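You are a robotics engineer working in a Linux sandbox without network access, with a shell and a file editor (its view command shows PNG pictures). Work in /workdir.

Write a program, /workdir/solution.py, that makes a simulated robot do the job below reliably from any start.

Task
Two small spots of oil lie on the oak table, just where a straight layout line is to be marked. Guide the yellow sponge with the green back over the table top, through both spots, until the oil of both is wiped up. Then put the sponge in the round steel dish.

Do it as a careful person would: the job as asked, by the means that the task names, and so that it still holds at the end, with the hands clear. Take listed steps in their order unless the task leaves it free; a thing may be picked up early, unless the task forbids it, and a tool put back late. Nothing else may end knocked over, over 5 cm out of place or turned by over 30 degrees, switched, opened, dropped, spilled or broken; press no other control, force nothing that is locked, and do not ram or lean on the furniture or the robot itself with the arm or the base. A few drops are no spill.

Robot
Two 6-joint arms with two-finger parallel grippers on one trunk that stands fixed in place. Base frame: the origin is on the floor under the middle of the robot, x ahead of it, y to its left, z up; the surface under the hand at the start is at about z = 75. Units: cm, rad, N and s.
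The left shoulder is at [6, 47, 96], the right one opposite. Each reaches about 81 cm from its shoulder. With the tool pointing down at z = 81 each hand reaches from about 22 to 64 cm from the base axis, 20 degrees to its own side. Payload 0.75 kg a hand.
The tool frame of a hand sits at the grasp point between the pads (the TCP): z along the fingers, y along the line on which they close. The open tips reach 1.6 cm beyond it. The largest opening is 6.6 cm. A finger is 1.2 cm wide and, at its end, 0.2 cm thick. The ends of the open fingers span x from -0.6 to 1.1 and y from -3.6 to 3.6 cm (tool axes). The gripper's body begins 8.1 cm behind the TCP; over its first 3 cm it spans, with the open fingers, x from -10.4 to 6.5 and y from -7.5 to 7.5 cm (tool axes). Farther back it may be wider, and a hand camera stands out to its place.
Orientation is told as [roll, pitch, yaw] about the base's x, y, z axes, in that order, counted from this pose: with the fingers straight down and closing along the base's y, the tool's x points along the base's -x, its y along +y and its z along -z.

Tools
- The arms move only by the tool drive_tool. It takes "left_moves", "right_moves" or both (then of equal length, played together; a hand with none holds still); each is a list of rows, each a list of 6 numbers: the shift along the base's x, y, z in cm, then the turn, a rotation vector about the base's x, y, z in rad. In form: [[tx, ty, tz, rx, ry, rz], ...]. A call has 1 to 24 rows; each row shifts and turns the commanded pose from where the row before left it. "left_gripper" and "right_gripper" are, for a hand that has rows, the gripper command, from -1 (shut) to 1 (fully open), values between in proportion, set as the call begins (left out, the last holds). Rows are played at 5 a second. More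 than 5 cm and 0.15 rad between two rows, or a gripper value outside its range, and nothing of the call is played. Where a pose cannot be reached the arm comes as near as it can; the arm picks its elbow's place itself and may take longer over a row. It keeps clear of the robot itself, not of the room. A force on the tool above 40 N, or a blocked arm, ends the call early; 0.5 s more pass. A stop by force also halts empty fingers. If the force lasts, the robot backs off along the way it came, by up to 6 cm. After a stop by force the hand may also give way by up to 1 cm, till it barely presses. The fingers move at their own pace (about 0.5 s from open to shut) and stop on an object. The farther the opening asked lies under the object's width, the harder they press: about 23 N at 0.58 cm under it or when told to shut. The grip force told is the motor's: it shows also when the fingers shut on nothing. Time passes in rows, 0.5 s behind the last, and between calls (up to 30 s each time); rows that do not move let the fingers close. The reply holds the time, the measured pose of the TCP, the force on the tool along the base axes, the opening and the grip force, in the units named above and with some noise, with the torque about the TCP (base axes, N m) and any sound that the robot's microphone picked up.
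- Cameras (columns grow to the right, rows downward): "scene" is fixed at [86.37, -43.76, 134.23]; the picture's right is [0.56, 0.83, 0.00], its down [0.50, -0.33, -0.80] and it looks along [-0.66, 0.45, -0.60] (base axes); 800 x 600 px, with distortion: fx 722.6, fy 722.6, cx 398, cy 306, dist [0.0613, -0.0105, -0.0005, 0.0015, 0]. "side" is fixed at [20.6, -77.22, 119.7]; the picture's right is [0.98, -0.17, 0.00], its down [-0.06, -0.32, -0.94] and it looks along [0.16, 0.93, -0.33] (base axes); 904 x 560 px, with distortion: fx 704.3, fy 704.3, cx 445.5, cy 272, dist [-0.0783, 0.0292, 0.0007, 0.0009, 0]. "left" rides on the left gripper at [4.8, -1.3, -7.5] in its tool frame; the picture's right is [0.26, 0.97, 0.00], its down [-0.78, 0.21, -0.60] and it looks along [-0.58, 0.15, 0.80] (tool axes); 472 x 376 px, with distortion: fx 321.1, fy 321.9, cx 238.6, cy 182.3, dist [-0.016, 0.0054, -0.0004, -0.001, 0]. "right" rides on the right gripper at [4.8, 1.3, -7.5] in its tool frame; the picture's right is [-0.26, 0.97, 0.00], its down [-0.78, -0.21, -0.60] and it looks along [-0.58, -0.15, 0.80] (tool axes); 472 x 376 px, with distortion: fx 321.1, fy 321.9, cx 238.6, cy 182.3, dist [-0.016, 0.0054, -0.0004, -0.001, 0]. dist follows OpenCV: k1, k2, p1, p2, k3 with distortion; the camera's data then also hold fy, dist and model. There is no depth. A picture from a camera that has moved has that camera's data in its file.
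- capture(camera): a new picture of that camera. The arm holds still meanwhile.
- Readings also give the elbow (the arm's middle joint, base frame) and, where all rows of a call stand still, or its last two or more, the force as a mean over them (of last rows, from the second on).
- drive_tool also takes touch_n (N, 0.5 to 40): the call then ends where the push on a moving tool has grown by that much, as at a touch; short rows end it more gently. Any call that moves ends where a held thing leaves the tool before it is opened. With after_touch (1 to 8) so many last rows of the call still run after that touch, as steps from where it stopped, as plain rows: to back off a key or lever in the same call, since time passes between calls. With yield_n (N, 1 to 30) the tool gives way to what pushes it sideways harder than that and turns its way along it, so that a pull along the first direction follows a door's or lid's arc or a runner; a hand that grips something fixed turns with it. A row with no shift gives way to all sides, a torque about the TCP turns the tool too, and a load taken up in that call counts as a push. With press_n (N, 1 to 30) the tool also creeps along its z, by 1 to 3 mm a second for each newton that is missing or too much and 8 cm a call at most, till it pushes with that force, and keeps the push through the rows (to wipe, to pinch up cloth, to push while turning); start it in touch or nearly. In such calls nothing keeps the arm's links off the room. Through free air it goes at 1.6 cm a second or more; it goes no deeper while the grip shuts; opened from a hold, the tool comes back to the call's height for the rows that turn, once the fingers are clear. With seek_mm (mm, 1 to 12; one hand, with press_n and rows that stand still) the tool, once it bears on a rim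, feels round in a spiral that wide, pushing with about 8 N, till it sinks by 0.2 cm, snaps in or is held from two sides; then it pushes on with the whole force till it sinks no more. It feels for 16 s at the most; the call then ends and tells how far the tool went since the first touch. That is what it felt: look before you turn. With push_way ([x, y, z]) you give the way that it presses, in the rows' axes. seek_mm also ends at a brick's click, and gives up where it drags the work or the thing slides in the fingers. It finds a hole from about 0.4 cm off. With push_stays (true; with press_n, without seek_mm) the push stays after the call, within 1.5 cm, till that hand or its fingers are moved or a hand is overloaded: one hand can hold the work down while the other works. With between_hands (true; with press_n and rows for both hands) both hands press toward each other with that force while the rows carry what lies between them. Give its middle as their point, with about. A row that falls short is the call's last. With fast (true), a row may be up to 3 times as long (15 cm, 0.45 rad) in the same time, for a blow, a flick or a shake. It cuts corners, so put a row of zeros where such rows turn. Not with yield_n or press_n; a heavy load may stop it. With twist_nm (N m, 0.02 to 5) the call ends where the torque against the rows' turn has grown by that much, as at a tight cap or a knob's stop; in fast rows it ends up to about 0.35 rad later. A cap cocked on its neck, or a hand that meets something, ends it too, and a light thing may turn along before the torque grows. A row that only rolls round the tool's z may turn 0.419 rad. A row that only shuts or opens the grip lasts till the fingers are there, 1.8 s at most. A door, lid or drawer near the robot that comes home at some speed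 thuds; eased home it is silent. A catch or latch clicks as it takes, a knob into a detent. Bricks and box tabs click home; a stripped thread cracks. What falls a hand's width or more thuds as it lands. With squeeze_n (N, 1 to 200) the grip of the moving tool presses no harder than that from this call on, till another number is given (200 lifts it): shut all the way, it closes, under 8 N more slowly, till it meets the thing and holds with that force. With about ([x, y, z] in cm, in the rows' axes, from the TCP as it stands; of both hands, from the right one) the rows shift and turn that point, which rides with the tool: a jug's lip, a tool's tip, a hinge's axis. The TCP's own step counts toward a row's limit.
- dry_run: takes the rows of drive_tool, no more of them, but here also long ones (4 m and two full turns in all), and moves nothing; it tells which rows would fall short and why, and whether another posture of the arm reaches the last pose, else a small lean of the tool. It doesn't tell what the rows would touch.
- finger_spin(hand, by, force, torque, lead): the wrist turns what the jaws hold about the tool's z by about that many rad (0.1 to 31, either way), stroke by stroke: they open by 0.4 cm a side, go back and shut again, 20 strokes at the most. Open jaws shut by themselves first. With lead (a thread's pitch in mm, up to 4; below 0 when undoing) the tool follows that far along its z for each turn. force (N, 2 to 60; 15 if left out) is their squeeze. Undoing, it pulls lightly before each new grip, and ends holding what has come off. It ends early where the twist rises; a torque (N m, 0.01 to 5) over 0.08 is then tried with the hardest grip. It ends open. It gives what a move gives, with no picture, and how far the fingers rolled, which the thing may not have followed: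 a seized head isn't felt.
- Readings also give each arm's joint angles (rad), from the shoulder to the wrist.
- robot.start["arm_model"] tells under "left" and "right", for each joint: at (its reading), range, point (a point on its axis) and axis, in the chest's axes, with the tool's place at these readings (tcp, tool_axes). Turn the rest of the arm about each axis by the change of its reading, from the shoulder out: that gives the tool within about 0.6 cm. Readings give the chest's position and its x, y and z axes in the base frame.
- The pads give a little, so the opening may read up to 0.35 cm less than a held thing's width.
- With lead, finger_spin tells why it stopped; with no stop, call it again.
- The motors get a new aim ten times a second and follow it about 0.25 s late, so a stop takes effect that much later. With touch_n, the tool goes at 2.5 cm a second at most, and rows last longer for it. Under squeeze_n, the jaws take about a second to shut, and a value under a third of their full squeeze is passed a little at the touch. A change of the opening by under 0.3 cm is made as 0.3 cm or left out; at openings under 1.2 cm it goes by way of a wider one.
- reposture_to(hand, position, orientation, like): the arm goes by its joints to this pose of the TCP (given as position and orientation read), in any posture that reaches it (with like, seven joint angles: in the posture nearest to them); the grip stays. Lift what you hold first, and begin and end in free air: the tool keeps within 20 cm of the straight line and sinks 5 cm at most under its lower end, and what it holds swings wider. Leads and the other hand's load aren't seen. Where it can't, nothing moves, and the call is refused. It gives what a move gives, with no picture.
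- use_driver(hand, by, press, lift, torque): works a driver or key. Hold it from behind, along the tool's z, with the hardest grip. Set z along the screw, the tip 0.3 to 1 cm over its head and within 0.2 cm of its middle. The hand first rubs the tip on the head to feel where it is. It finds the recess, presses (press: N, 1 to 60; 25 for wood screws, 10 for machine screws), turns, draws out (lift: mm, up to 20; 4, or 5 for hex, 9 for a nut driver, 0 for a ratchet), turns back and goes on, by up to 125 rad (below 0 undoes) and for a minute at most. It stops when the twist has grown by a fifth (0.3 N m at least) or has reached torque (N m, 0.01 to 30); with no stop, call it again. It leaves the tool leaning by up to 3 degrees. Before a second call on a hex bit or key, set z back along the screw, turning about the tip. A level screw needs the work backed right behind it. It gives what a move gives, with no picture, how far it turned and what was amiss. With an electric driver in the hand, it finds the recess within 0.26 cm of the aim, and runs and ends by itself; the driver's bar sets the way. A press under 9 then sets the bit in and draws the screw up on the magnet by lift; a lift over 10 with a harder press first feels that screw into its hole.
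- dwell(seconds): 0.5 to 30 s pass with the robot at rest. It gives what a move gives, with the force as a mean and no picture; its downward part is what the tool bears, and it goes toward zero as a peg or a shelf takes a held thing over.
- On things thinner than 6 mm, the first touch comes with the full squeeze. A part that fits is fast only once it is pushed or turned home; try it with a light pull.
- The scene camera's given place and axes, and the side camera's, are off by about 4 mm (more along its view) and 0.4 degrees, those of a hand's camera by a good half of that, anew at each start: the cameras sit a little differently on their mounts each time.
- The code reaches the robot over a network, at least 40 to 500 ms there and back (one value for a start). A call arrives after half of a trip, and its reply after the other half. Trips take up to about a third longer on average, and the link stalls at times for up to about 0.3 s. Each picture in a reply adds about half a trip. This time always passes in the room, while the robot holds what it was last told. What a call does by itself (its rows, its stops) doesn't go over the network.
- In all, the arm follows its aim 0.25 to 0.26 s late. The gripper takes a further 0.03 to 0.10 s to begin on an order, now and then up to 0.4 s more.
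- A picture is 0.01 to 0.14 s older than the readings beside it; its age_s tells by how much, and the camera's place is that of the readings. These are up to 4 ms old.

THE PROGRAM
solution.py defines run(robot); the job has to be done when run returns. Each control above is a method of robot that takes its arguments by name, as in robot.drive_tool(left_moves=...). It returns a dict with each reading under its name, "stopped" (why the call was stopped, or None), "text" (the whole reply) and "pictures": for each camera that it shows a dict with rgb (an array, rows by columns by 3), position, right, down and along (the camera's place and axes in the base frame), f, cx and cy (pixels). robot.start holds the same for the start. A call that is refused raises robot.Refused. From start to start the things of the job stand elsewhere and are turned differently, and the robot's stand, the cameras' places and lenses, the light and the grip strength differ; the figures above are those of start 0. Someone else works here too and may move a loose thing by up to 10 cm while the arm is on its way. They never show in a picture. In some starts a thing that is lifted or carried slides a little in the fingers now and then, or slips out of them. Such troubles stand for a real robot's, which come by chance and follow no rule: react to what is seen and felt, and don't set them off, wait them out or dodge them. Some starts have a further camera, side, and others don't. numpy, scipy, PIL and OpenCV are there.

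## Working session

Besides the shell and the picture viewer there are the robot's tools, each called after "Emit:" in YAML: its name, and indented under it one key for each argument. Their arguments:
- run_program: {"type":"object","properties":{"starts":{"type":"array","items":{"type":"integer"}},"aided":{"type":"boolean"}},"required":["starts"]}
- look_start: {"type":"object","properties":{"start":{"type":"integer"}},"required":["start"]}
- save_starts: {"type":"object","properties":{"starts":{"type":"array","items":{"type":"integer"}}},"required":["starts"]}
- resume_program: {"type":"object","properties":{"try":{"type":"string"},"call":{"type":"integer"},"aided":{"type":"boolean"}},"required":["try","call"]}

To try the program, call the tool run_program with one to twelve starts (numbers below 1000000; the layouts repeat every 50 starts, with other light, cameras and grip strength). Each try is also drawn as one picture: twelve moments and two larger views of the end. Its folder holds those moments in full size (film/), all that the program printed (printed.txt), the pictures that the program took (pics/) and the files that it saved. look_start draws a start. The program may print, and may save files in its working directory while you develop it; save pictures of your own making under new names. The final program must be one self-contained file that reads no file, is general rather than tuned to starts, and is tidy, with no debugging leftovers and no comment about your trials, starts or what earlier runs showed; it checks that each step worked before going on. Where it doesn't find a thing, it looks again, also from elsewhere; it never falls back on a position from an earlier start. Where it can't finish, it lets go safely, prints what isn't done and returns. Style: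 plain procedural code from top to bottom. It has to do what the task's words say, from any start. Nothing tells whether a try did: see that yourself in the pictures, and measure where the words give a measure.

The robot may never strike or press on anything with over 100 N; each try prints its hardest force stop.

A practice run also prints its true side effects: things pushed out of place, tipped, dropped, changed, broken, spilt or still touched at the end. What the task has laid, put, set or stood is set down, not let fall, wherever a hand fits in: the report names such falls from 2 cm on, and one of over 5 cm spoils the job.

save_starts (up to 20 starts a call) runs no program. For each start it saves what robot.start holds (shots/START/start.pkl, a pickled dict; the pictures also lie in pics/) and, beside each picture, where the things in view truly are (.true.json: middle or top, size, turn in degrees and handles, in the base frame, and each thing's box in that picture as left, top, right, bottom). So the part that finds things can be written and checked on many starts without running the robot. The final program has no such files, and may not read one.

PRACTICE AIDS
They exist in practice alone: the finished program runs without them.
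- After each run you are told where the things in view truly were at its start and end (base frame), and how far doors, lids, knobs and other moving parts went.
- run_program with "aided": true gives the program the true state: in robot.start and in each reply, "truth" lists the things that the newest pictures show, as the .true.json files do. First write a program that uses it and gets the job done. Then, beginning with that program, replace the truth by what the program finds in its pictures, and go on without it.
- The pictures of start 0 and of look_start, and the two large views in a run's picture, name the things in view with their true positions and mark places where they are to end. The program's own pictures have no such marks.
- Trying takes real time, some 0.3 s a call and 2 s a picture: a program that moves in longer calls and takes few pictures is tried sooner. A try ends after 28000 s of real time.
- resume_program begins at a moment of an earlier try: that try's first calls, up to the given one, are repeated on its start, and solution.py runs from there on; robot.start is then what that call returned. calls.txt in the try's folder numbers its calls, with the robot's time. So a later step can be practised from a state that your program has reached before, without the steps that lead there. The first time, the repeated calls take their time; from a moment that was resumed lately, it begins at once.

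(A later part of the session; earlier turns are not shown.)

Emit:
run_program:
  starts: [29,14,36,33,30,8,39,4,37,9]
  aided: true

```text
start 29: the program ran to its end; ended at 239 s after 149 calls; force stops 0; side effects: none; picture: runs/033_start29/film.png
truly, at the start (base frame, cm): sponge middle [38.6, 3.8, 76.6]; parts dish top [51.5, -10.8, 76.4], turned -85.0 degrees; steel parts dish middle [51.5, -10.8, 77.1], turned -85.0 degrees; hex key middle [49.5, 24.0, 75.2], turned -86.0 degrees; green practice cube middle [49.3, 34.7, 76.8], turned -88.0 degrees; turntable power switch middle [30.2, -65.0, 82.3], turned to 0.0 degrees (shut 0.0, open 60.0); blue practice cube middle [49.3, 38.5, 76.8], turned -90.0 degrees; black practice cube middle [53.1, 38.5, 76.8], turned -89.0 degrees; cube tray middle [51.2, 38.5, 75.8], turned -90.0 degrees
truly, at the end (base frame, cm): sponge middle [52.2, -10.8, 78.0]; parts dish top [51.5, -10.8, 76.4], turned -85.0 degrees; turntable power switch middle [30.2, -65.0, 82.3], turned to 0.0 degrees (shut 0.0, open 60.0); red practice cube middle [49.3, 42.3, 76.8], turned -92.0 degrees; blue practice cube middle [49.3, 38.5, 76.8], turned -90.0 degrees; green practice cube middle [49.3, 34.7, 76.8], turned -88.0 degrees; turntable mode switch middle [30.2, -70.5, 82.3], turned to 0.0 degrees (shut 0.0, open 60.0); yellow practice cube middle [53.1, 42.3, 76.8], turned -91.0 degrees; cube tray middle [51.2, 38.5, 75.8], turned -90.0 degrees; black practice cube middle [53.1, 38.5, 76.8], turned -89.0 degrees; thumb screw middle [52.5, 49.8, 76.4], turned -90.0 degrees; turntable speed switch middle [30.2, -76.0, 82.3], turned to 0.0 degrees (shut 0.0, open 60.0); hex key middle [49.5, 24.0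, 75.2], turned -86.0 degrees; turntable disc middle [44.5, -76.0, 82.2], turned to 0.0 degrees (shut 0.0, open 360.0); yellow box stop release knob middle [68.5, 39.7, 87.4], turned to -0.0 degrees (shut 0.0, open 40.0); yellow box stop button middle [68.5, 39.7, 86.2], slid to -0.0 (shut 0.0, open 0.5)
truly, parts that move: turntable power switch turns from 0 (shut) to 60 (open) degrees: 0 at the start, 0 to 0 on the way, 0 at the end; yellow box stop release knob turns from 0 (shut) to 40 (open) degrees: -0 at the start, -0 to -0 on the way, -0 at the end; yellow box stop button slides from 0 (shut) to 5 (open) mm: -0 at the start, -0 to -0 on the way, -0 at the end; turntable mode switch turns from 0 (shut) to 60 (open) degrees: 0 at the start, 0 to 0 on the way, 0 at the end; turntable speed switch turns from 0 (shut) to 60 (open) degrees: 0 at the start, 0 to 0 on the way, 0 at the end; turntable disc turns from 0 (shut) to 360 (open) degrees: 0 at the start, 0 to 0 on the way, 0 at the end
Done.
slip_right sponge [38.4  4.5 78.2] right y0.0 t0.40 s57 STOP(28s stopped in row 1 (right hand): the held  w3.5) oh5.0 grasp [ 0.3 -0.9] <<SLIP>> WIPE False LETGO True | sponge [36.9  3.3 78.2] right y1.0 t0.40 s51 STOP(67s stopped in row 1 (right hand): the held  w3.4) oh4.3 grasp [ 0.3 -0.9] oh6.1 WIPE False slide6.6 LETGO True | sponge [30.9  5.3 78.2] right y1.1 t0.40 s50 STOP(145s stopped in row 1 (right hand): the held  w3.5) oh5.1 grasp [ 0.3 -0.9] STOP(152s stopped in row 2 (right hand): the held  w3.8) STOP(153s stopped in row 1 (right hand): the held  w3.6) oh5.8 oil0 oh5.7 oil0 film0.008 oh4.0 slide5.5 LETGO True | sponge [ 52.2 -10.2  79.6] flat

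start 14: the program ran to its end; ended at 269 s after 183 calls; force stops 0; side effects: none; picture: runs/033_start14/film.png
truly, at the start (base frame, cm): sponge middle [32.7, 12.4, 76.6]; parts dish top [51.2, -3.1, 76.4], turned 85.0 degrees; steel parts dish middle [51.2, -3.1, 77.1], turned 85.0 degrees; hex key middle [49.5, 29.0, 75.2], turned -86.0 degrees
truly, at the end (base frame, cm): sponge middle [51.8, -2.7, 78.0]; parts dish top [51.2, -3.1, 76.4], turned 85.0 degrees; turntable power switch middle [30.2, -60.0, 82.3], turned to 0.0 degrees (shut 0.0, open 60.0); blue practice cube middle [49.3, 43.5, 76.8], turned -90.0 degrees; red practice cube middle [49.3, 47.3, 76.8], turned -92.0 degrees; green practice cube middle [49.3, 39.7, 76.8], turned -88.0 degrees; cube tray middle [51.2, 43.5, 75.8], turned -90.0 degrees; black practice cube middle [53.1, 43.5, 76.8], turned -89.0 degrees; yellow practice cube middle [53.1, 47.3, 76.8], turned -91.0 degrees; thumb screw middle [52.5, 54.8, 76.4], turned -90.0 degrees; turntable disc middle [44.5, -71.0, 82.2], turned to 0.0 degrees (shut 0.0, open 360.0); hex key middle [49.5, 29.0, 75.2], turned -86.0 degrees; thumb screw middle [52.5, 58.4, 76.4], turned -90.0 degrees; thumb screw middle [52.5, 62.0, 76.4], turned -90.0 degrees; yellow box stop release knob middle [68.5, 44.7, 87.4], turned to -0.0 degrees (shut 0.0, open 40.0); yellow box stop button middle [68.5, 44.7, 86.2], slid to -0.0 (shut 0.0, open 0.5)
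truly, parts that move: yellow box stop release knob turns from 0 (shut) to 40 (open) degrees: -0 at the start, -0 to -0 on the way, -0 at the end; yellow box stop button slides from 0 (shut) to 5 (open) mm: -0 at the start, -0 to -0 on the way, -0 at the end; laptop enter key slides from 0 (shut) to 1 (open) mm: -0 at the start, -0 to -0 on the way, -0 at the end; mouse wheel turns from 0 (shut) to 360 (open) degrees: -0 at the start, -0 to -0 on the way, -0 at the end; turntable power switch turns from 0 (shut) to 60 (open) degrees: 0 at the start, 0 to 0 on the way, 0 at the end; turntable disc turns from 0 (shut) to 360 (open) degrees: 0 at the start, 0 to 0 on the way, 0 at the end
Done.
slip_left sponge [32.  12.7 78.2] left y-2.2 t0.00 s43 oh4.8 grasp [0.8 0.5] <<SLIP>> HAND_OVER False LETGO True | sponge [31.4 12.2 78.2] left y-1.4 t0.00 s43 oh4.9 grasp [0.6 0.5] slide6.2 LETGO True | sponge [29.7 11.9 78.2] right y1.7 t0.40 s57 oh5.0 grasp [ 1.  -0.9] oh3.0 WIPE False slide6.9 LETGO True | sponge [ 53.8 -22.9  78.2] right y0.5 t0.40 s46 oh3.6 grasp [ 0.8 -0.5] oh3.2 oil0 oh2.9 oil0 film0.010 oh3.7 slide5.4 LETGO True | sponge [51.3 -2.5 79.6] flat

start 36: the program ran to its end; ended at 192 s after 111 calls; force stops 0; side effects: none; picture: runs/033_start36/film.png
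truly, at the start (base frame, cm): sponge middle [30.7, 9.2, 76.6]; parts dish top [51.3, -7.4, 76.4], turned 94.0 degrees; steel parts dish middle [51.3, -7.4, 77.1], turned 94.0 degrees; hex key middle [49.5, 24.0, 75.2], turned -86.0 degrees; green practice cube middle [49.3, 34.7, 76.8], turned -88.0 degrees; blue practice cube middle [49.3, 38.5, 76.8], turned -90.0 degrees; black practice cube middle [53.1, 38.5, 76.8], turned -89.0 degrees; cube tray middle [51.2, 38.5, 75.8], turned -90.0 degrees; red practice cube middle [49.3, 42.3, 76.8], turned -92.0 degrees; turntable power switch middle [30.2, -65.0, 82.3], turned to 0.0 degrees (shut 0.0, open 60.0)
truly, at the end (base frame, cm): sponge middle [51.8, -6.7, 78.0]; parts dish top [51.3, -7.4, 76.4], turned 94.0 degrees; turntable power switch middle [30.2, -65.0, 82.3], turned to 0.0 degrees (shut 0.0, open 60.0); red practice cube middle [49.3, 42.3, 76.8], turned -92.0 degrees; blue practice cube middle [49.3, 38.5, 76.8], turned -90.0 degrees; turntable mode switch middle [30.2, -70.5, 82.3], turned to 0.0 degrees (shut 0.0, open 60.0); green practice cube middle [49.3, 34.7, 76.8], turned -88.0 degrees; cube tray middle [51.2, 38.5, 75.8], turned -90.0 degrees; black practice cube middle [53.1, 38.5, 76.8], turned -89.0 degrees; turntable speed switch middle [30.2, -76.0, 82.3], turned to 0.0 degrees (shut 0.0, open 60.0); hex key middle [49.5, 24.0, 75.2], turned -86.0 degrees; turntable disc middle [44.5, -76.0, 82.2], turned to 0.0 degrees (shut 0.0, open 360.0); yellow box stop release knob middle [68.5, 39.7, 87.4], turned to -0.0 degrees (shut 0.0, open 40.0); yellow stop box middle [68.5, 40.4, 82.3], turned -90.0 degrees
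truly, parts that move: turntable power switch turns from 0 (shut) to 60 (open) degrees: 0 at the start, 0 to 0 on the way, 0 at the end; yellow box stop release knob turns from 0 (shut) to 40 (open) degrees: -0 at the start, -0 to -0 on the way, -0 at the end; turntable mode switch turns from 0 (shut) to 60 (open) degrees: 0 at the start, 0 to 0 on the way, 0 at the end; turntable speed switch turns from 0 (shut) to 60 (open) degrees: 0 at the start, 0 to 0 on the way, 0 at the end; turntable disc turns from 0 (shut) to 360 (open) degrees: 0 at the start, 0 to 0 on the way, 0 at the end; yellow box stop button slides from 0 (shut) to 5 (open) mm: -0 at the start, -0 to -0 on the way, -0 at the end
Done.
slip_dish sponge [30.4  9.4 78.2] right y0.3 t0.40 s56 oh4.6 grasp [ 0.2 -0.2] oh3.9 oil0 oh3.8 oil0 film0.013 oh4.1 SHAKE <<SLIP>> SET_DOWN False PUT_IN_DISH False LETGO True | sponge [51.3 -8.2 79.6] flat right y0.5 t0.40 s52 oh3.8 grasp [ 0.5 -0.2] oh3.6 slide5.5 LETGO True | sponge [51.6 -6.5 79.6] flat

start 33: the program ran to its end; ended at 285 s after 192 calls; force stops 0; side effects: none; picture: runs/033_start33/film.png
truly, at the start (base frame, cm): sponge middle [42.0, 10.1, 76.6]; parts dish top [50.6, -10.4, 76.4], turned -90.0 degrees; hex key middle [49.5, 24.0, 75.2], turned -86.0 degrees; steel parts dish middle [50.6, -10.4, 77.1], turned -90.0 degrees; green practice cube middle [49.3, 34.7, 76.8], turned -88.0 degrees; blue practice cube middle [49.3, 38.5, 76.8], turned -90.0 degrees; cube tray middle [51.2, 38.5, 75.8], turned -90.0 degrees; black practice cube middle [53.1, 38.5, 76.8], turned -89.0 degrees; red practice cube middle [49.3, 42.3, 76.8], turned -92.0 degrees; yellow practice cube middle [53.1, 42.3, 76.8], turned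 -91.0 degrees
truly, at the end (base frame, cm): sponge middle [51.0, -9.7, 78.0]; parts dish top [50.6, -10.4, 76.4], turned -90.0 degrees; red practice cube middle [49.3, 42.3, 76.8], turned -92.0 degrees; blue practice cube middle [49.3, 38.5, 76.8], turned -90.0 degrees; green practice cube middle [49.3, 34.7, 76.8], turned -88.0 degrees; yellow practice cube middle [53.1, 42.3, 76.8], turned -91.0 degrees; cube tray middle [51.2, 38.5, 75.8], turned -90.0 degrees; black practice cube middle [53.1, 38.5, 76.8], turned -89.0 degrees; thumb screw middle [52.5, 49.8, 76.4], turned -90.0 degrees; thumb screw middle [52.5, 53.4, 76.4], turned -90.0 degrees; thumb screw middle [52.5, 57.0, 76.4], turned -90.0 degrees; hex key middle [49.5, 24.0, 75.2], turned -86.0 degrees; yellow box stop release knob middle [68.5, 39.7, 87.4], turned to -0.0 degrees (shut 0.0, open 40.0); turntable disc middle [44.5, -76.0, 82.2], turned to 0.0 degrees (shut 0.0, open 360.0); yellow box stop button middle [68.5, 39.7, 86.2], slid to -0.0 (shut 0.0, open 0.5); yellow stop box middle [68.5, 40.4, 82.3], turned -90.0 degrees
truly, parts that move: yellow box stop release knob turns from 0 (shut) to 40 (open) degrees: -0 at the start, -0 to -0 on the way, -0 at the end; yellow box stop button slides from 0 (shut) to 5 (open) mm: -0 at the start, -0 to -0 on the way, -0 at the end; turntable disc turns from 0 (shut) to 360 (open) degrees: 0 at the start, 0 to 0 on the way, 0 at the end
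Done.
moved_far sponge [41.6 10.5 78.2] left y-2.3 t0.00 s51 oh4.8 grasp [ 0.2 -1. ] slide6.4 STOP(49s stopped in row 1 (left hand): the held t w3.4) slide4.6 STOP(64s stopped in row 1 (left hand): the held t w3.5) slide4.4 LETGO True | <<MOVED>> grasp FAILED LETGO True | sponge [38.8 19.1 78.2] left y-2.0 t0.00 s43 oh4.7 grasp [ 0.1 -0.9] slide6.3 STOP(140s stopped in row 2 (left hand): the held t w3.8) slide4.3 STOP(153s stopped in row 2 (left hand): the held t w3.8) slide3.7 LETGO True | sponge [30.5  5.3 78.2] right y2.1 t0.40 s53 STOP(192s stopped in row 4 (right hand): the held  w3.7) oh6.1 grasp [ 0.2 -0.4] oh4.9 oil0 oh4.9 oil0 film0.010 oh5.0 slide5.4 LETGO True | sponge [50.5 -9.2 79.6] flat

start 30: the program ran to its end; ended at 143 s after 83 calls; force stops 0; side effects: none; picture: runs/033_start30/film.png
truly, at the start (base frame, cm): sponge middle [41.1, 4.2, 76.6]; parts dish top [47.0, -15.0, 76.4], turned -90.0 degrees; steel parts dish middle [47.0, -15.0, 77.1], turned -90.0 degrees; hex key middle [44.5, 19.0, 75.2], turned -86.0 degrees; green practice cube middle [44.3, 29.7, 76.8], turned -88.0 degrees; blue practice cube middle [44.3, 33.5, 76.8], turned -90.0 degrees
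truly, at the end (base frame, cm): sponge middle [46.2, -14.1, 78.0]; parts dish top [46.6, -14.6, 76.4], turned -83.0 degrees; red practice cube middle [44.3, 37.3, 76.8], turned -92.0 degrees; blue practice cube middle [44.3, 33.5, 76.8], turned -90.0 degrees; yellow practice cube middle [48.1, 37.3, 76.8], turned -91.0 degrees; turntable power switch middle [25.2, -70.0, 82.3], turned to 0.0 degrees (shut 0.0, open 60.0); green practice cube middle [44.3, 29.7, 76.8], turned -88.0 degrees; black practice cube middle [48.1, 33.5, 76.8], turned -89.0 degrees; cube tray middle [46.2, 33.5, 75.8], turned -90.0 degrees; turntable mode switch middle [25.2, -75.5, 82.3], turned to 0.0 degrees (shut 0.0, open 60.0); yellow box stop release knob middle [63.5, 34.7, 87.4], turned to -0.0 degrees (shut 0.0, open 40.0); hex key middle [44.5, 19.0, 75.2], turned -86.0 degrees; yellow stop box middle [63.5, 35.4, 82.3], turned -90.0 degrees; turntable speed switch middle [25.2, -81.0, 82.3], turned to 0.0 degrees (shut 0.0, open 60.0); steel parts dish middle [46.6, -14.6, 77.1], turned -83.0 degrees; turntable disc middle [39.5, -81.0, 82.2], turned to 0.0 degrees (shut 0.0, open 360.0)
truly, parts that move: yellow box stop release knob turns from 0 (shut) to 40 (open) degrees: -0 at the start, -0 to -0 on the way, -0 at the end; turntable power switch turns from 0 (shut) to 60 (open) degrees: 0 at the start, 0 to 0 on the way, 0 at the end; turntable mode switch turns from 0 (shut) to 60 (open) degrees: 0 at the start, 0 to 0 on the way, 0 at the end; turntable speed switch turns from 0 (shut) to 60 (open) degrees: 0 at the start, 0 to 0 on the way, 0 at the end; turntable disc turns from 0 (shut) to 360 (open) degrees: 0 at the start, 0 to 0 on the way, 0 at the end; yellow box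 stop button slides from 0 (shut) to 5 (open) mm: -0 at the start, -0 to -0 on the way, -0 at the end
Done.
dish_moved sponge [40.7  3.6 78.2] right y1.3 t0.40 s54 oh4.5 grasp [0.3 0.2] oh4.0 oil0 oh4.0 oil0 film0.027 oh4.0 oil0 film0.015 <<DISH>> oh4.1 DISH_IN_PLACE False oh4.1 slide5.5 LETGO True | sponge [ 45.8 -14.5  79.6] flat

start 8: the program ran to its end; ended at 223 s after 149 calls; force stops 0; side effects: none; picture: runs/033_start8/film.png
truly, at the start (base frame, cm): sponge middle [32.9, 17.3, 76.6]; parts dish top [45.2, -6.2, 76.4], turned -177.0 degrees; steel parts dish middle [45.2, -6.2, 77.1], turned -177.0 degrees; hex key middle [44.5, 29.0, 75.2], turned -86.0 degrees; green practice cube middle [44.3, 39.7, 76.8], turned -88.0 degrees; blue practice cube middle [44.3, 43.5, 76.8], turned -90.0 degrees; black practice cube middle [48.1, 43.5, 76.8], turned -89.0 degrees; cube tray middle [46.2, 43.5, 75.8], turned -90.0 degrees
truly, at the end (base frame, cm): sponge middle [45.5, -6.2, 78.0]; parts dish top [45.2, -6.1, 76.4], turned -177.0 degrees; blue practice cube middle [44.3, 43.5, 76.8], turned -90.0 degrees; green practice cube middle [44.3, 39.7, 76.8], turned -88.0 degrees; red practice cube middle [44.3, 47.3, 76.8], turned -92.0 degrees; black practice cube middle [48.1, 43.5, 76.8], turned -89.0 degrees; cube tray middle [46.2, 43.5, 75.8], turned -90.0 degrees; yellow practice cube middle [48.1, 47.3, 76.8], turned -91.0 degrees; thumb screw middle [47.5, 54.8, 76.4], turned -90.0 degrees; hex key middle [44.5, 29.0, 75.2], turned -86.0 degrees; thumb screw middle [47.5, 58.4, 76.4], turned -90.0 degrees; turntable disc middle [39.5, -71.0, 82.2], turned to 0.0 degrees (shut 0.0, open 360.0); yellow box stop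 release knob middle [63.5, 44.7, 87.4], turned to -0.0 degrees (shut 0.0, open 40.0); thumb screw middle [47.5, 62.0, 76.4], turned -90.0 degrees; yellow box stop button middle [63.5, 44.7, 86.2], slid to -0.0 (shut 0.0, open 0.5); yellow stop box middle [63.5, 45.4, 82.3], turned -90.0 degrees
truly, parts that move: yellow box stop release knob turns from 0 (shut) to 40 (open) degrees: -0 at the start, -0 to -0 on the way, -0 at the end; yellow box stop button slides from 0 (shut) to 5 (open) mm: -0 at the start, -0 to -0 on the way, -0 at the end; turntable power switch turns from 0 (shut) to 60 (open) degrees: 0 at the start, 0 to 0 on the way, 0 at the end; turntable mode switch turns from 0 (shut) to 60 (open) degrees: 0 at the start, 0 to 0 on the way, 0 at the end; turntable speed switch turns from 0 (shut) to 60 (open) degrees: 0 at the start, 0 to 0 on the way, 0 at the end; turntable disc turns from 0 (shut) to 360 (open) degrees: 0 at the start, 0 to 0 on the way, 0 at the end
Done.
left_places sponge [33.  16.8 78.2] left y-0.9 t0.00 s40 STOP(24s stopped in row 2 (left hand): the held t w3.6) oh4.6 grasp [ 0.  -0.4] slide6.4 LETGO True | sponge [30.9  9.3 78.2] right y1.8 t0.40 s56 STOP(71s stopped in row 3 (right hand): the held  w3.7) oh5.1 grasp [-0.1  0.7] oh4.3 oil0 oh4.2 oil0 film0.010 PUT_IN_DISH False slide6.7 LETGO True | sponge [38.1  7.2 78.2] left y-2.1 t0.40 s49 STOP(183s stopped in row 3 (left hand): the held t w3.5) oh4.8 grasp [-0.4 -0.1] oh3.8 slide5.3 LETGO True | sponge [45.4 -6.5 79.6] flat

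start 39: the program ran to its end; ended at 121 s after 69 calls; force stops 0; side effects: none; picture: runs/033_start39/film.png
truly, at the start (base frame, cm): sponge middle [38.8, 7.3, 76.6]; parts dish top [56.3, -19.3, 76.4], turned -97.0 degrees; steel parts dish middle [56.3, -19.3, 77.1], turned -97.0 degrees; hex key middle [54.5, 24.0, 75.2], turned -86.0 degrees
truly, at the end (base frame, cm): sponge middle [58.9, -17.7, 79.5]; parts dish top [56.3, -19.3, 76.4], turned -97.0 degrees; turntable power switch middle [35.2, -65.0, 82.3], turned to 0.0 degrees (shut 0.0, open 60.0); turntable mode switch middle [35.2, -70.5, 82.3], turned to 0.0 degrees (shut 0.0, open 60.0); red practice cube middle [54.3, 42.3, 76.8], turned -92.0 degrees; blue practice cube middle [54.3, 38.5, 76.8], turned -90.0 degrees; cube tray middle [56.2, 38.5, 75.8], turned -90.0 degrees; thumb screw middle [57.5, 49.8, 76.4], turned -90.0 degrees; turntable speed switch middle [35.2, -76.0, 82.3], turned to 0.0 degrees (shut 0.0, open 60.0); hex key middle [54.5, 24.0, 75.2], turned -86.0 degrees; turntable disc middle [49.5, -76.0, 82.2], turned to 0.0 degrees (shut 0.0, open 360.0); steel parts dish middle [56.3, -19.3, 77.1], turned -97.0 degrees
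truly, parts that move: turntable power switch turns from 0 (shut) to 60 (open) degrees: 0 at the start, 0 to 0 on the way, 0 at the end; turntable mode switch turns from 0 (shut) to 60 (open) degrees: 0 at the start, 0 to 0 on the way, 0 at the end; turntable speed switch turns from 0 (shut) to 60 (open) degrees: 0 at the start, 0 to 0 on the way, 0 at the end; turntable disc turns from 0 (shut) to 360 (open) degrees: 0 at the start, 0 to 0 on the way, 0 at the end; laptop power key slides from 0 (shut) to 1 (open) mm: -0 at the start, -0 to -0 on the way, -0 at the end; mouse wheel turns from 0 (shut) to 360 (open) degrees: -0 at the start, -0 to -0 on the way, -0 at the end
Done.
miss sponge [38.5  7.1 78.2] right y0.5 t0.40 s57 oh5.0 grasp [0.3 0.4] STOP(30s stopped in row 6 (right hand): the held  w3.0) oh4.1 oil0 oh4.3 oil0 film0.020 oh4.2 <<MISS>> slide5.6 LETGO True | sponge [ 56.3 -18.2  79.6] flat

start 4: the program ran to its end; ended at 192 s after 116 calls; force stops 0; side effects: none; picture: runs/033_start4/film.png
truly, at the start (base frame, cm): sponge middle [36.7, 1.9, 76.6]; parts dish top [46.3, -16.9, 76.4], turned -178.0 degrees; hex key middle [44.5, 19.0, 75.2], turned -86.0 degrees; steel parts dish middle [46.3, -16.9, 77.1], turned -178.0 degrees; green practice cube middle [44.3, 29.7, 76.8], turned -88.0 degrees; blue practice cube middle [44.3, 33.5, 76.8], turned -90.0 degrees; black practice cube middle [48.1, 33.5, 76.8], turned -89.0 degrees; cube tray middle [46.2, 33.5, 75.8], turned -90.0 degrees; red practice cube middle [44.3, 37.3, 76.8], turned -92.0 degrees; yellow practice cube middle [48.1, 37.3, 76.8], turned -91.0 degrees
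truly, at the end (base frame, cm): sponge middle [46.6, -17.2, 78.0]; parts dish top [46.3, -16.9, 76.4], turned -178.0 degrees; red practice cube middle [44.3, 37.3, 76.8], turned -92.0 degrees; blue practice cube middle [44.3, 33.5, 76.8], turned -90.0 degrees; thumb screw middle [47.5, 44.8, 76.4], turned -90.0 degrees; thumb screw middle [47.5, 48.4, 76.4], turned -90.0 degrees; yellow practice cube middle [48.1, 37.3, 76.8], turned -91.0 degrees; thumb screw middle [47.5, 52.0, 76.4], turned -90.0 degrees; green practice cube middle [44.3, 29.7, 76.8], turned -88.0 degrees; black practice cube middle [48.1, 33.5, 76.8], turned -89.0 degrees; cube tray middle [46.2, 33.5, 75.8], turned -90.0 degrees; hex key middle [44.5, 19.0, 75.2], turned -86.0 degrees; yellow stop box middle [63.5, 35.4, 82.3], turned -90.0 degrees; steel parts dish middle [46.3, -16.9, 77.1], turned -178.0 degrees
truly, parts that move: yellow box stop release knob turns from 0 (shut) to 40 (open) degrees: -0 at the start, -0 to -0 on the way, -0 at the end; yellow box stop button slides from 0 (shut) to 5 (open) mm: -0 at the start, -0 to -0 on the way, -0 at the end
Done.
slid sponge [37.   1.4 78.2] right y-0.3 t0.40 s56 STOP(27s stopped in row 2 (right hand): the held  w3.6) oh4.4 grasp [ 0.3 -0.6] <<SLID>> WIPE False slide7.0 LETGO True | sponge [29.8 -0.3 78.2] right y1.1 t0.40 s45 STOP(105s stopped in row 2 (right hand): the held  w3.7) oh5.6 grasp [ 0.5 -0.6] oh5.0 oil0 oh5.0 oil0 film0.003 oh4.8 slide5.4 LETGO True | sponge [ 46.8 -17.7  79.6] flat

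start 37: the program ran to its end; ended at 169 s after 95 calls; force stops 0; side effects: parts dish was pushed out of place; parts dish is still touched; sponge is still touched; picture: runs/033_start37/film.png
truly, at the start (base frame, cm): sponge middle [32.2, 7.5, 76.6]; parts dish top [52.0, -10.0, 76.4], turned -90.0 degrees; steel parts dish middle [52.0, -10.0, 77.1], turned -90.0 degrees; hex key middle [49.5, 24.0, 75.2], turned -86.0 degrees; green practice cube middle [49.3, 34.7, 76.8], turned -88.0 degrees
truly, at the end (base frame, cm): sponge middle [30.5, -43.3, 102.7]; steel parts dish middle [31.8, -46.6, 100.9], turned -85.0 degrees; turntable power switch middle [30.2, -65.0, 82.3], turned to 0.0 degrees (shut 0.0, open 60.0); red practice cube middle [49.3, 42.3, 76.8], turned -92.0 degrees; blue practice cube middle [49.3, 38.5, 76.8], turned -90.0 degrees; green practice cube middle [49.3, 34.7, 76.8], turned -88.0 degrees; turntable mode switch middle [30.2, -70.5, 82.3], turned to 0.0 degrees (shut 0.0, open 60.0); yellow practice cube middle [53.1, 42.3, 76.8], turned -91.0 degrees; cube tray middle [51.2, 38.5, 75.8], turned -90.0 degrees; black practice cube middle [53.1, 38.5, 76.8], turned -89.0 degrees; thumb screw middle [52.5, 53.4, 76.4], turned -90.0 degrees; thumb screw middle [52.5, 57.0, 76.4], turned -90.0 degrees; turntable speed switch middle [30.2, -76.0, 82.3], turned to 0.0 degrees (shut 0.0, open 60.0); hex key middle [49.5, 24.0, 75.2], turned -86.0 degrees; turntable disc middle [44.5, -76.0, 82.2], turned to 0.0 degrees (shut 0.0, open 360.0); turntable reset button middle [30.2, -81.5, 81.7], slid to -0.0 (shut 0.0, open 0.3)
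truly, parts that move: yellow box stop release knob turns from 0 (shut) to 40 (open) degrees: -0 at the start, -0 to -0 on the way, -0 at the end; turntable power switch turns from 0 (shut) to 60 (open) degrees: 0 at the start, 0 to 0 on the way, 0 at the end; turntable mode switch turns from 0 (shut) to 60 (open) degrees: 0 at the start, 0 to 0 on the way, 0 at the end; turntable speed switch turns from 0 (shut) to 60 (open) degrees: 0 at the start, 0 to 0 on the way, 0 at the end; turntable disc turns from 0 (shut) to 360 (open) degrees: 0 at the start, 0 to 0 on the way, 0 at the end; turntable reset button slides from 0 (shut) to 3 (open) mm: -0 at the start, -0 to -0 on the way, -0 at the end; yellow box stop button slides from 0 (shut) to 5 (open) mm: -0 at the start, -0 to -0 on the way, -0 at the end
Not done: the sponge is not in the dish.
miss_side sponge [32.1  7.7 78.2] right y0.4 t0.40 s55 oh4.2 grasp [-0.7  1.5] oh2.9 oil0 oh2.8 oil0 film0.024 oh2.9 oil0 film0.009 oh3.1 <<MISS>> slide4.7 STOP(127s stopped in row 2 (right hand): the held  w3.9) LETGO True |

start 9: the program ran to its end; ended at 253 s after 159 calls; force stops 0; side effects: none; picture: runs/033_start9/film.png
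truly, at the start (base frame, cm): sponge middle [35.8, 7.3, 76.6]; parts dish top [52.0, -10.0, 76.4], turned -90.0 degrees; hex key middle [49.5, 24.0, 75.2], turned -86.0 degrees; steel parts dish middle [52.0, -10.0, 77.1], turned -90.0 degrees; green practice cube middle [49.3, 34.7, 76.8], turned -88.0 degrees; blue practice cube middle [49.3, 38.5, 76.8], turned -90.0 degrees; cube tray middle [51.2, 38.5, 75.8], turned -90.0 degrees; black practice cube middle [53.1, 38.5, 76.8], turned -89.0 degrees; red practice cube middle [49.3, 42.3, 76.8], turned -92.0 degrees; yellow practice cube middle [53.1, 42.3, 76.8], turned -91.0 degrees
truly, at the end (base frame, cm): sponge middle [51.9, -9.3, 78.0]; parts dish top [51.8, -10.0, 76.4], turned -88.0 degrees; turntable power switch middle [30.2, -65.0, 82.3], turned to 0.0 degrees (shut 0.0, open 60.0); red practice cube middle [49.3, 42.3, 76.8], turned -92.0 degrees; blue practice cube middle [49.3, 38.5, 76.8], turned -90.0 degrees; green practice cube middle [49.3, 34.7, 76.8], turned -88.0 degrees; yellow practice cube middle [53.1, 42.3, 76.8], turned -91.0 degrees; cube tray middle [51.2, 38.5, 75.8], turned -90.0 degrees; black practice cube middle [53.1, 38.5, 76.8], turned -89.0 degrees; thumb screw middle [52.5, 49.8, 76.4], turned -90.0 degrees; thumb screw middle [52.5, 53.4, 76.4], turned -90.0 degrees; thumb screw middle [52.5, 57.0, 76.4], turned -90.0 degrees; hex key middle [49.5, 24.0, 75.2], turned -86.0 degrees; turntable disc middle [44.5, -76.0, 82.2], turned to 0.0 degrees (shut 0.0, open 360.0); yellow box stop release knob middle [68.5, 39.7, 87.4], turned to -0.0 degrees (shut 0.0, open 40.0); yellow stop box middle [68.5, 40.4, 82.3], turned -90.0 degrees
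truly, parts that move: yellow box stop release knob turns from 0 (shut) to 40 (open) degrees: -0 at the start, -0 to -0 on the way, -0 at the end; turntable power switch turns from 0 (shut) to 60 (open) degrees: 0 at the start, 0 to 0 on the way, 0 at the end; turntable disc turns from 0 (shut) to 360 (open) degrees: 0 at the start, 0 to 0 on the way, 0 at the end
Done.
moved_near sponge [36.6  7.6 78.2] left y-0.5 t0.00 s50 STOP(24s stopped in row 1 (left hand): the held t w3.6) oh4.6 grasp [-0.9 -0.5] slide6.2 STOP(45s stopped in row 2 (left hand): the held t w3.5) slide3.6 LETGO True | <<MOVED>> MOVED grasp FAILED LETGO True | sponge [38.9  5.9 78.2] left y-0.3 t0.00 s53 STOP(100s stopped in row 1 (left hand): the held t w3.5) oh4.6 grasp [-0.8 -0.5] slide6.3 LETGO True | sponge [30.9  4.4 78.2] right y2.1 t0.40 s53 STOP(153s stopped in row 2 (right hand): the held  w3.6) oh3.9 grasp [-0.6 -0.9] oh3.0 oil0 oh3.0 oil0 film0.012 oh3.0 slide5.6 LETGO True | sponge [52.5 -8.9 79.6] flat
```

```bash
cd /workdir; ls; wc -l main.py main_v3.py; cat main.py | sed -n 1,330p
```

```text
common.py
det.py
dev.py
e.py
edit.py
endview.py
exp1.py
exp2.py
exp3.py
exp4.py
exp5.py
exp6.py
exp7.py
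exp_head.py
explib.py
hand.pkl
lib.py
lib_old.py
log.txt
main.py
main_v1.py
main_v2.py
main_v3.py
mont.py
oilfilm.py
pics
runs
shots
solution.py
spfit.py
spfit2.py
start0
t_conv.py
t_edge.py
t_hand.py
t_sight.py
tab.py
tipcal.py
tmp1.py
trace_old.py
view
vis.py
  811 main.py
  766 main_v3.py
 1577 total
import cv2
import numpy as np
from scipy.ndimage import binary_fill_holes, map_coordinates
from scipy.optimize import least_squares
from scipy.spatial.transform import Rotation

TABLE = 75.0
SPONGE = np.array([9.4, 6.4, 3.2])
SPONGE_RADIUS = 5.4
DISH_RADIUS, DISH_HEIGHT, DISH_FLOOR = 7.5, 4.2, 1.4
CELL = 0.15
AREA = np.array([16.0, -42.0, 70.0, 42.0])
DOWN = np.diag([-1.0, 1.0, -1.0])
TIP = np.array([0.3, 0.0, 1.6])
UP = np.array([0.0, 0.0, 1.0])
JAW = 3.3
WRIST = 20.0
REACH = 57.0
STRAIGHT_WRIST = 41.0
NEAREST_X = 30.0
GRIP = 0.1
DEPTH = 1.9
HOOK = 0.24
WORK_TILT = 0.4
GOOD_FIT = 0.17
MOST_RUBS = 8
MOST_ROUNDS = 12
SIDE = {"left": 1, "right": -1}
OTHER = {"left": "right", "right": "left"}

state = {}


def turn(axis, angle):
    return Rotation.from_euler(axis, angle).as_matrix()


def rotvec(R):
    return Rotation.from_matrix(R).as_rotvec()


def wrap(angle, period=2 * np.pi):
    return (angle + period / 2) % period - period / 2


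def heading(angle):
    return np.stack([np.cos(angle), np.sin(angle)], -1)


def attitude(yaw, tilt=0.0, roll=0.0):
    return turn("z", yaw) @ turn("x", roll) @ turn("y", -tilt) @ DOWN


def project(pic, points):
    d = np.asarray(points, float) - pic["position"]
    depth = np.maximum(d @ pic["along"], 1e-3)
    x, y = np.clip(d @ pic["right"] / depth, -1.5, 1.5), np.clip(d @ pic["down"] / depth, -1.5, 1.5)
    k1, k2, p1, p2, k3 = pic.get("dist", np.zeros(5))
    r2 = x * x + y * y
    gain = 1 + r2 * (k1 + r2 * (k2 + r2 * k3))
    u = x * gain + 2 * p1 * x * y + p2 * (r2 + 2 * x * x)
    v = y * gain + p1 * (r2 + 2 * y * y) + 2 * p2 * x * y
    return np.stack([pic["f"] * u + pic["cx"], pic.get("fy", pic["f"]) * v + pic["cy"]], -1)


def rays(pic, pixels):
    K = np.array([[pic["f"], 0, pic["cx"]], [0, pic.get("fy", pic["f"]), pic["cy"]], [0, 0, 1.0]])
    dist = np.asarray(pic.get("dist", np.zeros(5)), float)
    n = cv2.undistortPoints(np.asarray(pixels, float).reshape(-1, 1, 2), K, dist).reshape(-1, 2)
    d = n[:, :1] * pic["right"] + n[:, 1:] * pic["down"] + pic["along"]
    return d / np.linalg.norm(d, axis=1, keepdims=True)


def on_plane(pic, pixels, z):
    d = rays(pic, pixels)
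    return pic["position"] + d * (z - pic["position"][2]) / np.minimum(d[:, 2:], -1e-3)


def sample(image, pixels):
    return map_coordinates(image, [pixels[..., 1], pixels[..., 0]], order=1, mode="nearest")


def camera_offset(pic, tcp, R):
    image = cv2.GaussianBlur(np.log(pic["rgb"][..., 0].astype(np.float32) + 40), (0, 0), 0.8)
    finger = np.array([[1.11, 4.0, 0.2], [0.8, 3.5, 1.6], [0.8, 3.3, 1.6],
                       [-0.19, 3.3, 1.6], [-0.53, 3.37, 0.2], [0.4, 3.5, 0.6]])
    points, normals = [], []
    for corners in (finger, finger * [1, -1, 1]):
        px = project(pic, tcp + corners @ R.T)
        for a, b in ((0, 1), (2, 3), (3, 4)):
            points.extend(np.linspace(corners[a], corners[b], 12)[1:-1])
            n = np.array([px[b, 1] - px[a, 1], px[a, 0] - px[b, 0]])
            normals.extend([-n / np.linalg.norm(n) * np.sign(n @ (px[5] - px[a]))] * 10)
    points, normals, best = np.array(points), 1.5 * np.array(normals), np.zeros(3)
    for span, count in ((0.7, 19), (0.1, 9), (0.03, 7)):
        steps = np.linspace(-span, span, count)
        offsets = best + np.stack(np.meshgrid(steps, steps, steps), -1).reshape(-1, 3)
        px = project(pic, tcp + (points - offsets[:, None]) @ R.T)
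        contrast = (sample(image, px + normals) - sample(image, px - normals)).mean(1)
        best = offsets[np.argmax(contrast)]
    return best, contrast.max()


def green_mask(pic):
    red, green, blue = cv2.split(cv2.GaussianBlur(pic["rgb"].astype(np.float32), (0, 0), 0.8))
    mask = ((green > 1.15 * red + 2) & (green > 1.08 * blue + 1)).astype(np.uint8)
    for operation in (cv2.MORPH_CLOSE, cv2.MORPH_OPEN):
        mask = cv2.morphologyEx(mask, operation, np.ones((3, 3)))
    return mask


def finger_mask(pic, tcp, R):
    mask = np.zeros(pic["rgb"].shape[:2], np.uint8)
    finger = np.array([[0.8, 3.3, 1.6], [0.8, 3.5, 1.6], [-0.19, 3.3, 1.6], [-0.19, 3.5, 1.6],
                       [2.1, 3.4, -4], [2.1, 5.5, -4], [-1.6, 3.4, -4], [-1.6, 5.5, -4]])
    for corners in (finger, finger * [1, -1, 1]):
        cv2.fillConvexPoly(mask, cv2.convexHull(project(pic, tcp + corners @ R.T).astype(np.int32)), 1)
    return cv2.dilate(mask, np.ones((13, 13)))


def green_patches(pic):
    mask = green_mask(pic)
    red, green, _ = cv2.split(cv2.GaussianBlur(pic["rgb"].astype(np.float32), (0, 0), 0.8))
    patches = []
    for contour in cv2.findContours(mask, cv2.RETR_EXTERNAL, cv2.CHAIN_APPROX_NONE)[0]:
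        if cv2.contourArea(contour) < 200:
            continue
        outline = contour[:, 0].astype(float)
        along = np.roll(outline, -4, 0) - np.roll(outline, 4, 0)
        normal = along[:, ::-1] * [-1, 1] / (np.linalg.norm(along, axis=1, keepdims=True) + 1e-9)
        across = outline[:, None] + np.arange(-3, 4.1, 0.5)[:, None] * normal[:, None]
        profile = sample(red - green if "fingers" in pic else red, across)
        inside, outside = profile[:, 0], profile[:, -1]
        share = np.clip((profile - inside[:, None]) / np.maximum(outside - inside, 1)[:, None], 0, 1)
        edge = outline + normal * (4.25 - 0.5 * share.sum(1, keepdims=True))
        if "fingers" in pic:
            free = (outside > inside + 10) & (sample(pic["fingers"], outline) == 0)
        else:
            free = outside > np.maximum(inside + 35, 1.8 * inside)
        free &= np.all((outline > 4) & (outline < np.array(mask.shape[::-1]) - 5), axis=1)
        if free.sum() > 30:
            patches.append((outline, edge[free]))
    return patches


def sponge_axes(q):
    return turn("xy", q[4:]) @ turn("z", q[3])


def outline_gap(q, origin, directions):
    R = sponge_axes(q)
    o, d = (origin - q[:3]) @ R, directions @ R
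    gaps = []
    for z in (-0.1, -0.35, -0.7):
        t = (z - o[2]) / np.minimum(d[:, 2], -1e-3)
        a = np.abs(o[:2] + t[:, None] * d[:, :2]) - (SPONGE[:2] / 2 - 0.8)
        gaps.append((np.linalg.norm(np.maximum(a, 0), axis=1) + np.minimum(a.max(1), 0) - 0.8) / t)
    return np.min(gaps, 0)


def fit_sponge(pic, edge, guess, height_play, lean_play):
    d, weight = rays(pic, edge), np.sqrt(60 / len(edge))

    def residuals(q):
        gaps = outline_gap(q, pic["position"], d) * pic["f"] * weight
        return np.r_[gaps, 0.5 * (q[2] - guess[2]) / height_play, 0.5 * (q[4:] - guess[4:]) / lean_play]

    q = least_squares(residuals, guess, loss="soft_l1", f_scale=0.5, x_scale=[1, 1, 1, 0.2, 0.2, 0.2], max_nfev=60).x
    distances = (q[2] - pic["position"][2]) / np.minimum(d[:, 2], -1e-3)
    return q, np.percentile(abs(outline_gap(q, pic["position"], d) * distances), 90)


def find_sponge(pic):
    fits = []
    for outline, edge in green_patches(pic):
        top = TABLE + SPONGE[2] + DISH_FLOOR
        if np.linalg.norm(on_plane(pic, outline, top)[:, :2].mean(0) - state["dish"]) > DISH_RADIUS:
            top -= DISH_FLOOR
        xy = on_plane(pic, outline, top)[:, :2].astype(np.float32)
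        centre, size, angle = cv2.minAreaRect(xy)
        if 25 < cv2.contourArea(xy) < 110 and np.all((AREA[:2] < centre) & (centre < AREA[2:])):
            guess = np.r_[centre, top, np.radians(angle + 90 * (size[1] > size[0])), 0, 0]
            fits.append(fit_sponge(pic, edge, guess, 0.01, 0.001))
    return min(fits, key=lambda fit: fit[1])[0] if fits else None


def sponge_corners(q, margin):
    return q[:3] + np.array([[1, 1, 0], [1, -1, 0], [-1, -1, 0], [-1, 1, 0]]) * (SPONGE / 2 + margin) @ sponge_axes(q).T


def sponge_moved(pic, earlier, q):
    now = green_mask(pic)
    place = cv2.fillConvexPoly(np.zeros_like(now), project(pic, sponge_corners(q, 0)).astype(np.int32), 1)
    labels = cv2.connectedComponents(now)[1]
    sponge = np.isin(labels, labels[(now & place) > 0])
    return np.sum(sponge > cv2.dilate(green_mask(earlier), np.ones((5, 5)))) > 0.02 * place.sum()


def plan_view(pic, z):
    x, y = np.meshgrid(np.arange(AREA[0], AREA[2], CELL), np.arange(AREA[1], AREA[3], CELL), indexing="ij")
    px = project(pic, np.stack([x, y, np.full_like(x, z)], -1)).astype(np.float32)
    seen = np.all((px > 1) & (px < np.array(pic["rgb"].shape[1::-1]) - 2), axis=-1)
    view = cv2.remap(pic["rgb"], px[..., 0], px[..., 1], cv2.INTER_LINEAR, borderMode=cv2.BORDER_REPLICATE)
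    colour = np.log(cv2.GaussianBlur(view.astype(np.float32), (0, 0), 1.0) + 5)
    wood = seen & (colour[..., 0] - colour[..., 2] > 0.25) & (colour[..., 0] > np.log(110))
    if wood.sum() < 500:
        return colour, np.zeros_like(seen)
    return colour - np.median(colour[wood], 0), seen


def disc(radius):
    n = int(radius / CELL)
    return (np.hypot(*np.mgrid[-n:n + 1, -n:n + 1]) <= radius / CELL).astype(np.uint8)


def table_top(pic):
    colour, seen = plan_view(pic, TABLE)
    red, green, blue = cv2.split(colour)
    top = seen & (abs(green - red) < 0.2) & (abs(blue - green + 0.085) < 0.365) & (green > -0.6)
    return colour, top


def local_contrast(value, top):
    coded = np.where(top, np.clip(value * 200 + 128, 0, 255), 128).astype(np.uint8)
    return value - (cv2.medianBlur(coded, 81).astype(np.float32) - 128) / 200


def oil_map(pic):
    colour, top = table_top(pic)
    blue, dark = local_contrast(colour[..., 2] - colour[..., 1], top), local_contrast(-colour[..., 1], top)
    top = cv2.erode(top.astype(np.uint8), disc(0.3)) > 0
    oily = top & (dark < 0.35) & ((abs(blue) > 0.075) | (dark > 0.09) & (blue < 0))
    clean = top & (abs(blue) < 0.06) & (dark < 0.08)
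    return oily.astype(np.uint8), clean


def find_oil(pic):
    oily, clean = oil_map(pic)
    oily = binary_fill_holes(cv2.morphologyEx(oily, cv2.MORPH_CLOSE, disc(0.3))).astype(np.uint8)
    count, labels = cv2.connectedComponents(cv2.morphologyEx(oily, cv2.MORPH_OPEN, disc(0.9)))
    spots = []
    for k in range(1, count):
        blob = (labels == k).astype(np.uint8)
        ring = cv2.dilate(blob, disc(1.1)) > cv2.dilate(blob, disc(0.5))
        if 6 < blob.sum() * CELL ** 2 < 70 and clean[ring].mean() > 0.8:
            spots.append(np.argwhere(blob) * CELL + AREA[:2])
    spots = sorted(spots, key=len, reverse=True)[:2]
    if len(spots) == 2 or spots and np.ptp(spots[0], axis=0).max() > 10:
        return np.vstack(spots)
    return None


def steel_map(pic):
    colour, seen = plan_view(pic, TABLE + DISH_HEIGHT)
    red, green, blue = cv2.split(colour)
    grey = np.clip((blue - red - 0.12) / 0.2, 0, 1)
    return grey * (seen & (green - red < 0.55) & (green > -1.25)), (1 - grey) * (seen & (green > -0.9))


def fit_rim(steel, wood, centre):
    ways, radii = heading(np.linspace(0, 2 * np.pi, 120, endpoint=False)), DISH_RADIUS + np.arange(-1.3, 1.3, 0.1)
    cells = ((centre - AREA[:2] + radii[:, None] * ways[:, None]) / CELL)[..., ::-1]
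    profile = sample(steel, cells)
    good = (profile[:, :3].mean(1) > 0.7) & (sample(wood, cells[:, -4:]).mean(1) > 0.8)
    if good.sum() < 10:
        return centre, 0
    rim = centre + ways[good] * (radii[0] - 0.05 + 0.1 * profile[good].sum(1, keepdims=True))
    fit = least_squares(lambda c: np.linalg.norm(rim - c, axis=1) - DISH_RADIUS, centre, loss="cauchy", f_scale=0.15)
    return fit.x, np.sum(abs(fit.fun) < 0.3)


def find_dish(pic):
    steel, wood = steel_map(pic)
    r = np.hypot(*np.mgrid[-60:61, -60:61]) * CELL
    inner, ring = abs(r - DISH_RADIUS + 1.5) < 1.0, abs(r - DISH_RADIUS - 0.8) < 0.6
    score = cv2.filter2D(steel, -1, inner / inner.sum(), borderType=cv2.BORDER_CONSTANT)
    score += cv2.filter2D(wood, -1, ring / ring.sum() - inner / inner.sum(), borderType=cv2.BORDER_CONSTANT)
    centre, support = fit_rim(steel, wood, np.array(np.unravel_index(np.argmax(score), score.shape)) * CELL + AREA[:2])
    return centre if support >= 45 else None


def cells_of(xy):
    return np.round((xy - AREA[:2]) / CELL).astype(np.int32)[:, ::-1].copy()


def free_places(pic, q):
    free = table_top(pic)[1].astype(np.uint8)
    corners = sponge_corners(q, 1.2)
    hidden = np.vstack([corners, on_plane(pic, project(pic, corners), TABLE)])[:, :2]
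    cv2.fillConvexPoly(free, cv2.convexHull(cells_of(hidden)), 1)
    free = np.pad(cv2.morphologyEx(free, cv2.MORPH_CLOSE, disc(0.3)), 1)
    room = cv2.distanceTransform(free, cv2.DIST_L2, 5)[1:-1:7, 1:-1:7] * CELL
    places = np.argwhere(room > 2) * 7 * CELL + AREA[:2]
    return places, room[room > 2]


def measured(hand):
    reading = state["reading"]
    return np.array(reading[hand + "_position"], float), turn("xyz", reading[hand + "_orientation"]) @ DOWN


def holding(hand):
    return state["reading"][hand + "_gripper_force"] > 2 and state["reading"][hand + "_grip_width"] < 5


def play(hand, poses, speed, grip):
    position, R = state["aim"][hand]
    rows = []
    for goal, goal_R in poses:
        shift, spin = goal - position, rotvec(goal_R @ R.T)
        count = int(np.ceil(max(1, np.linalg.norm(shift) / speed, np.linalg.norm(spin) / min(0.12, 0.15 * speed))))
        rows += [(np.r_[shift, spin] / count).tolist()] * count
        position, R = goal, goal_R
    rows += [[0.0] * 6] * (2 if poses else 4)
    fingers = {} if grip is None else {hand + "_gripper": grip}
    for k in range(0, len(rows), 24):
        state["reading"] = state["robot"].drive_tool(**{hand + "_moves": rows[k:k + 24]}, **fingers)
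        if state["reading"]["stopped"]:
            state["aim"][hand] = measured(hand)
            return state["reading"]["stopped"]
    state["aim"][hand] = position, R
    return None


def drive(hand, poses, speed=2.5, grip=None):
    for _ in range(4):
        stopped = play(hand, poses, speed, grip)
        if not stopped or "left the tool" not in stopped or not holding(hand):
            break
    (aim, aim_R), (position, R) = state["aim"][hand], measured(hand)
```

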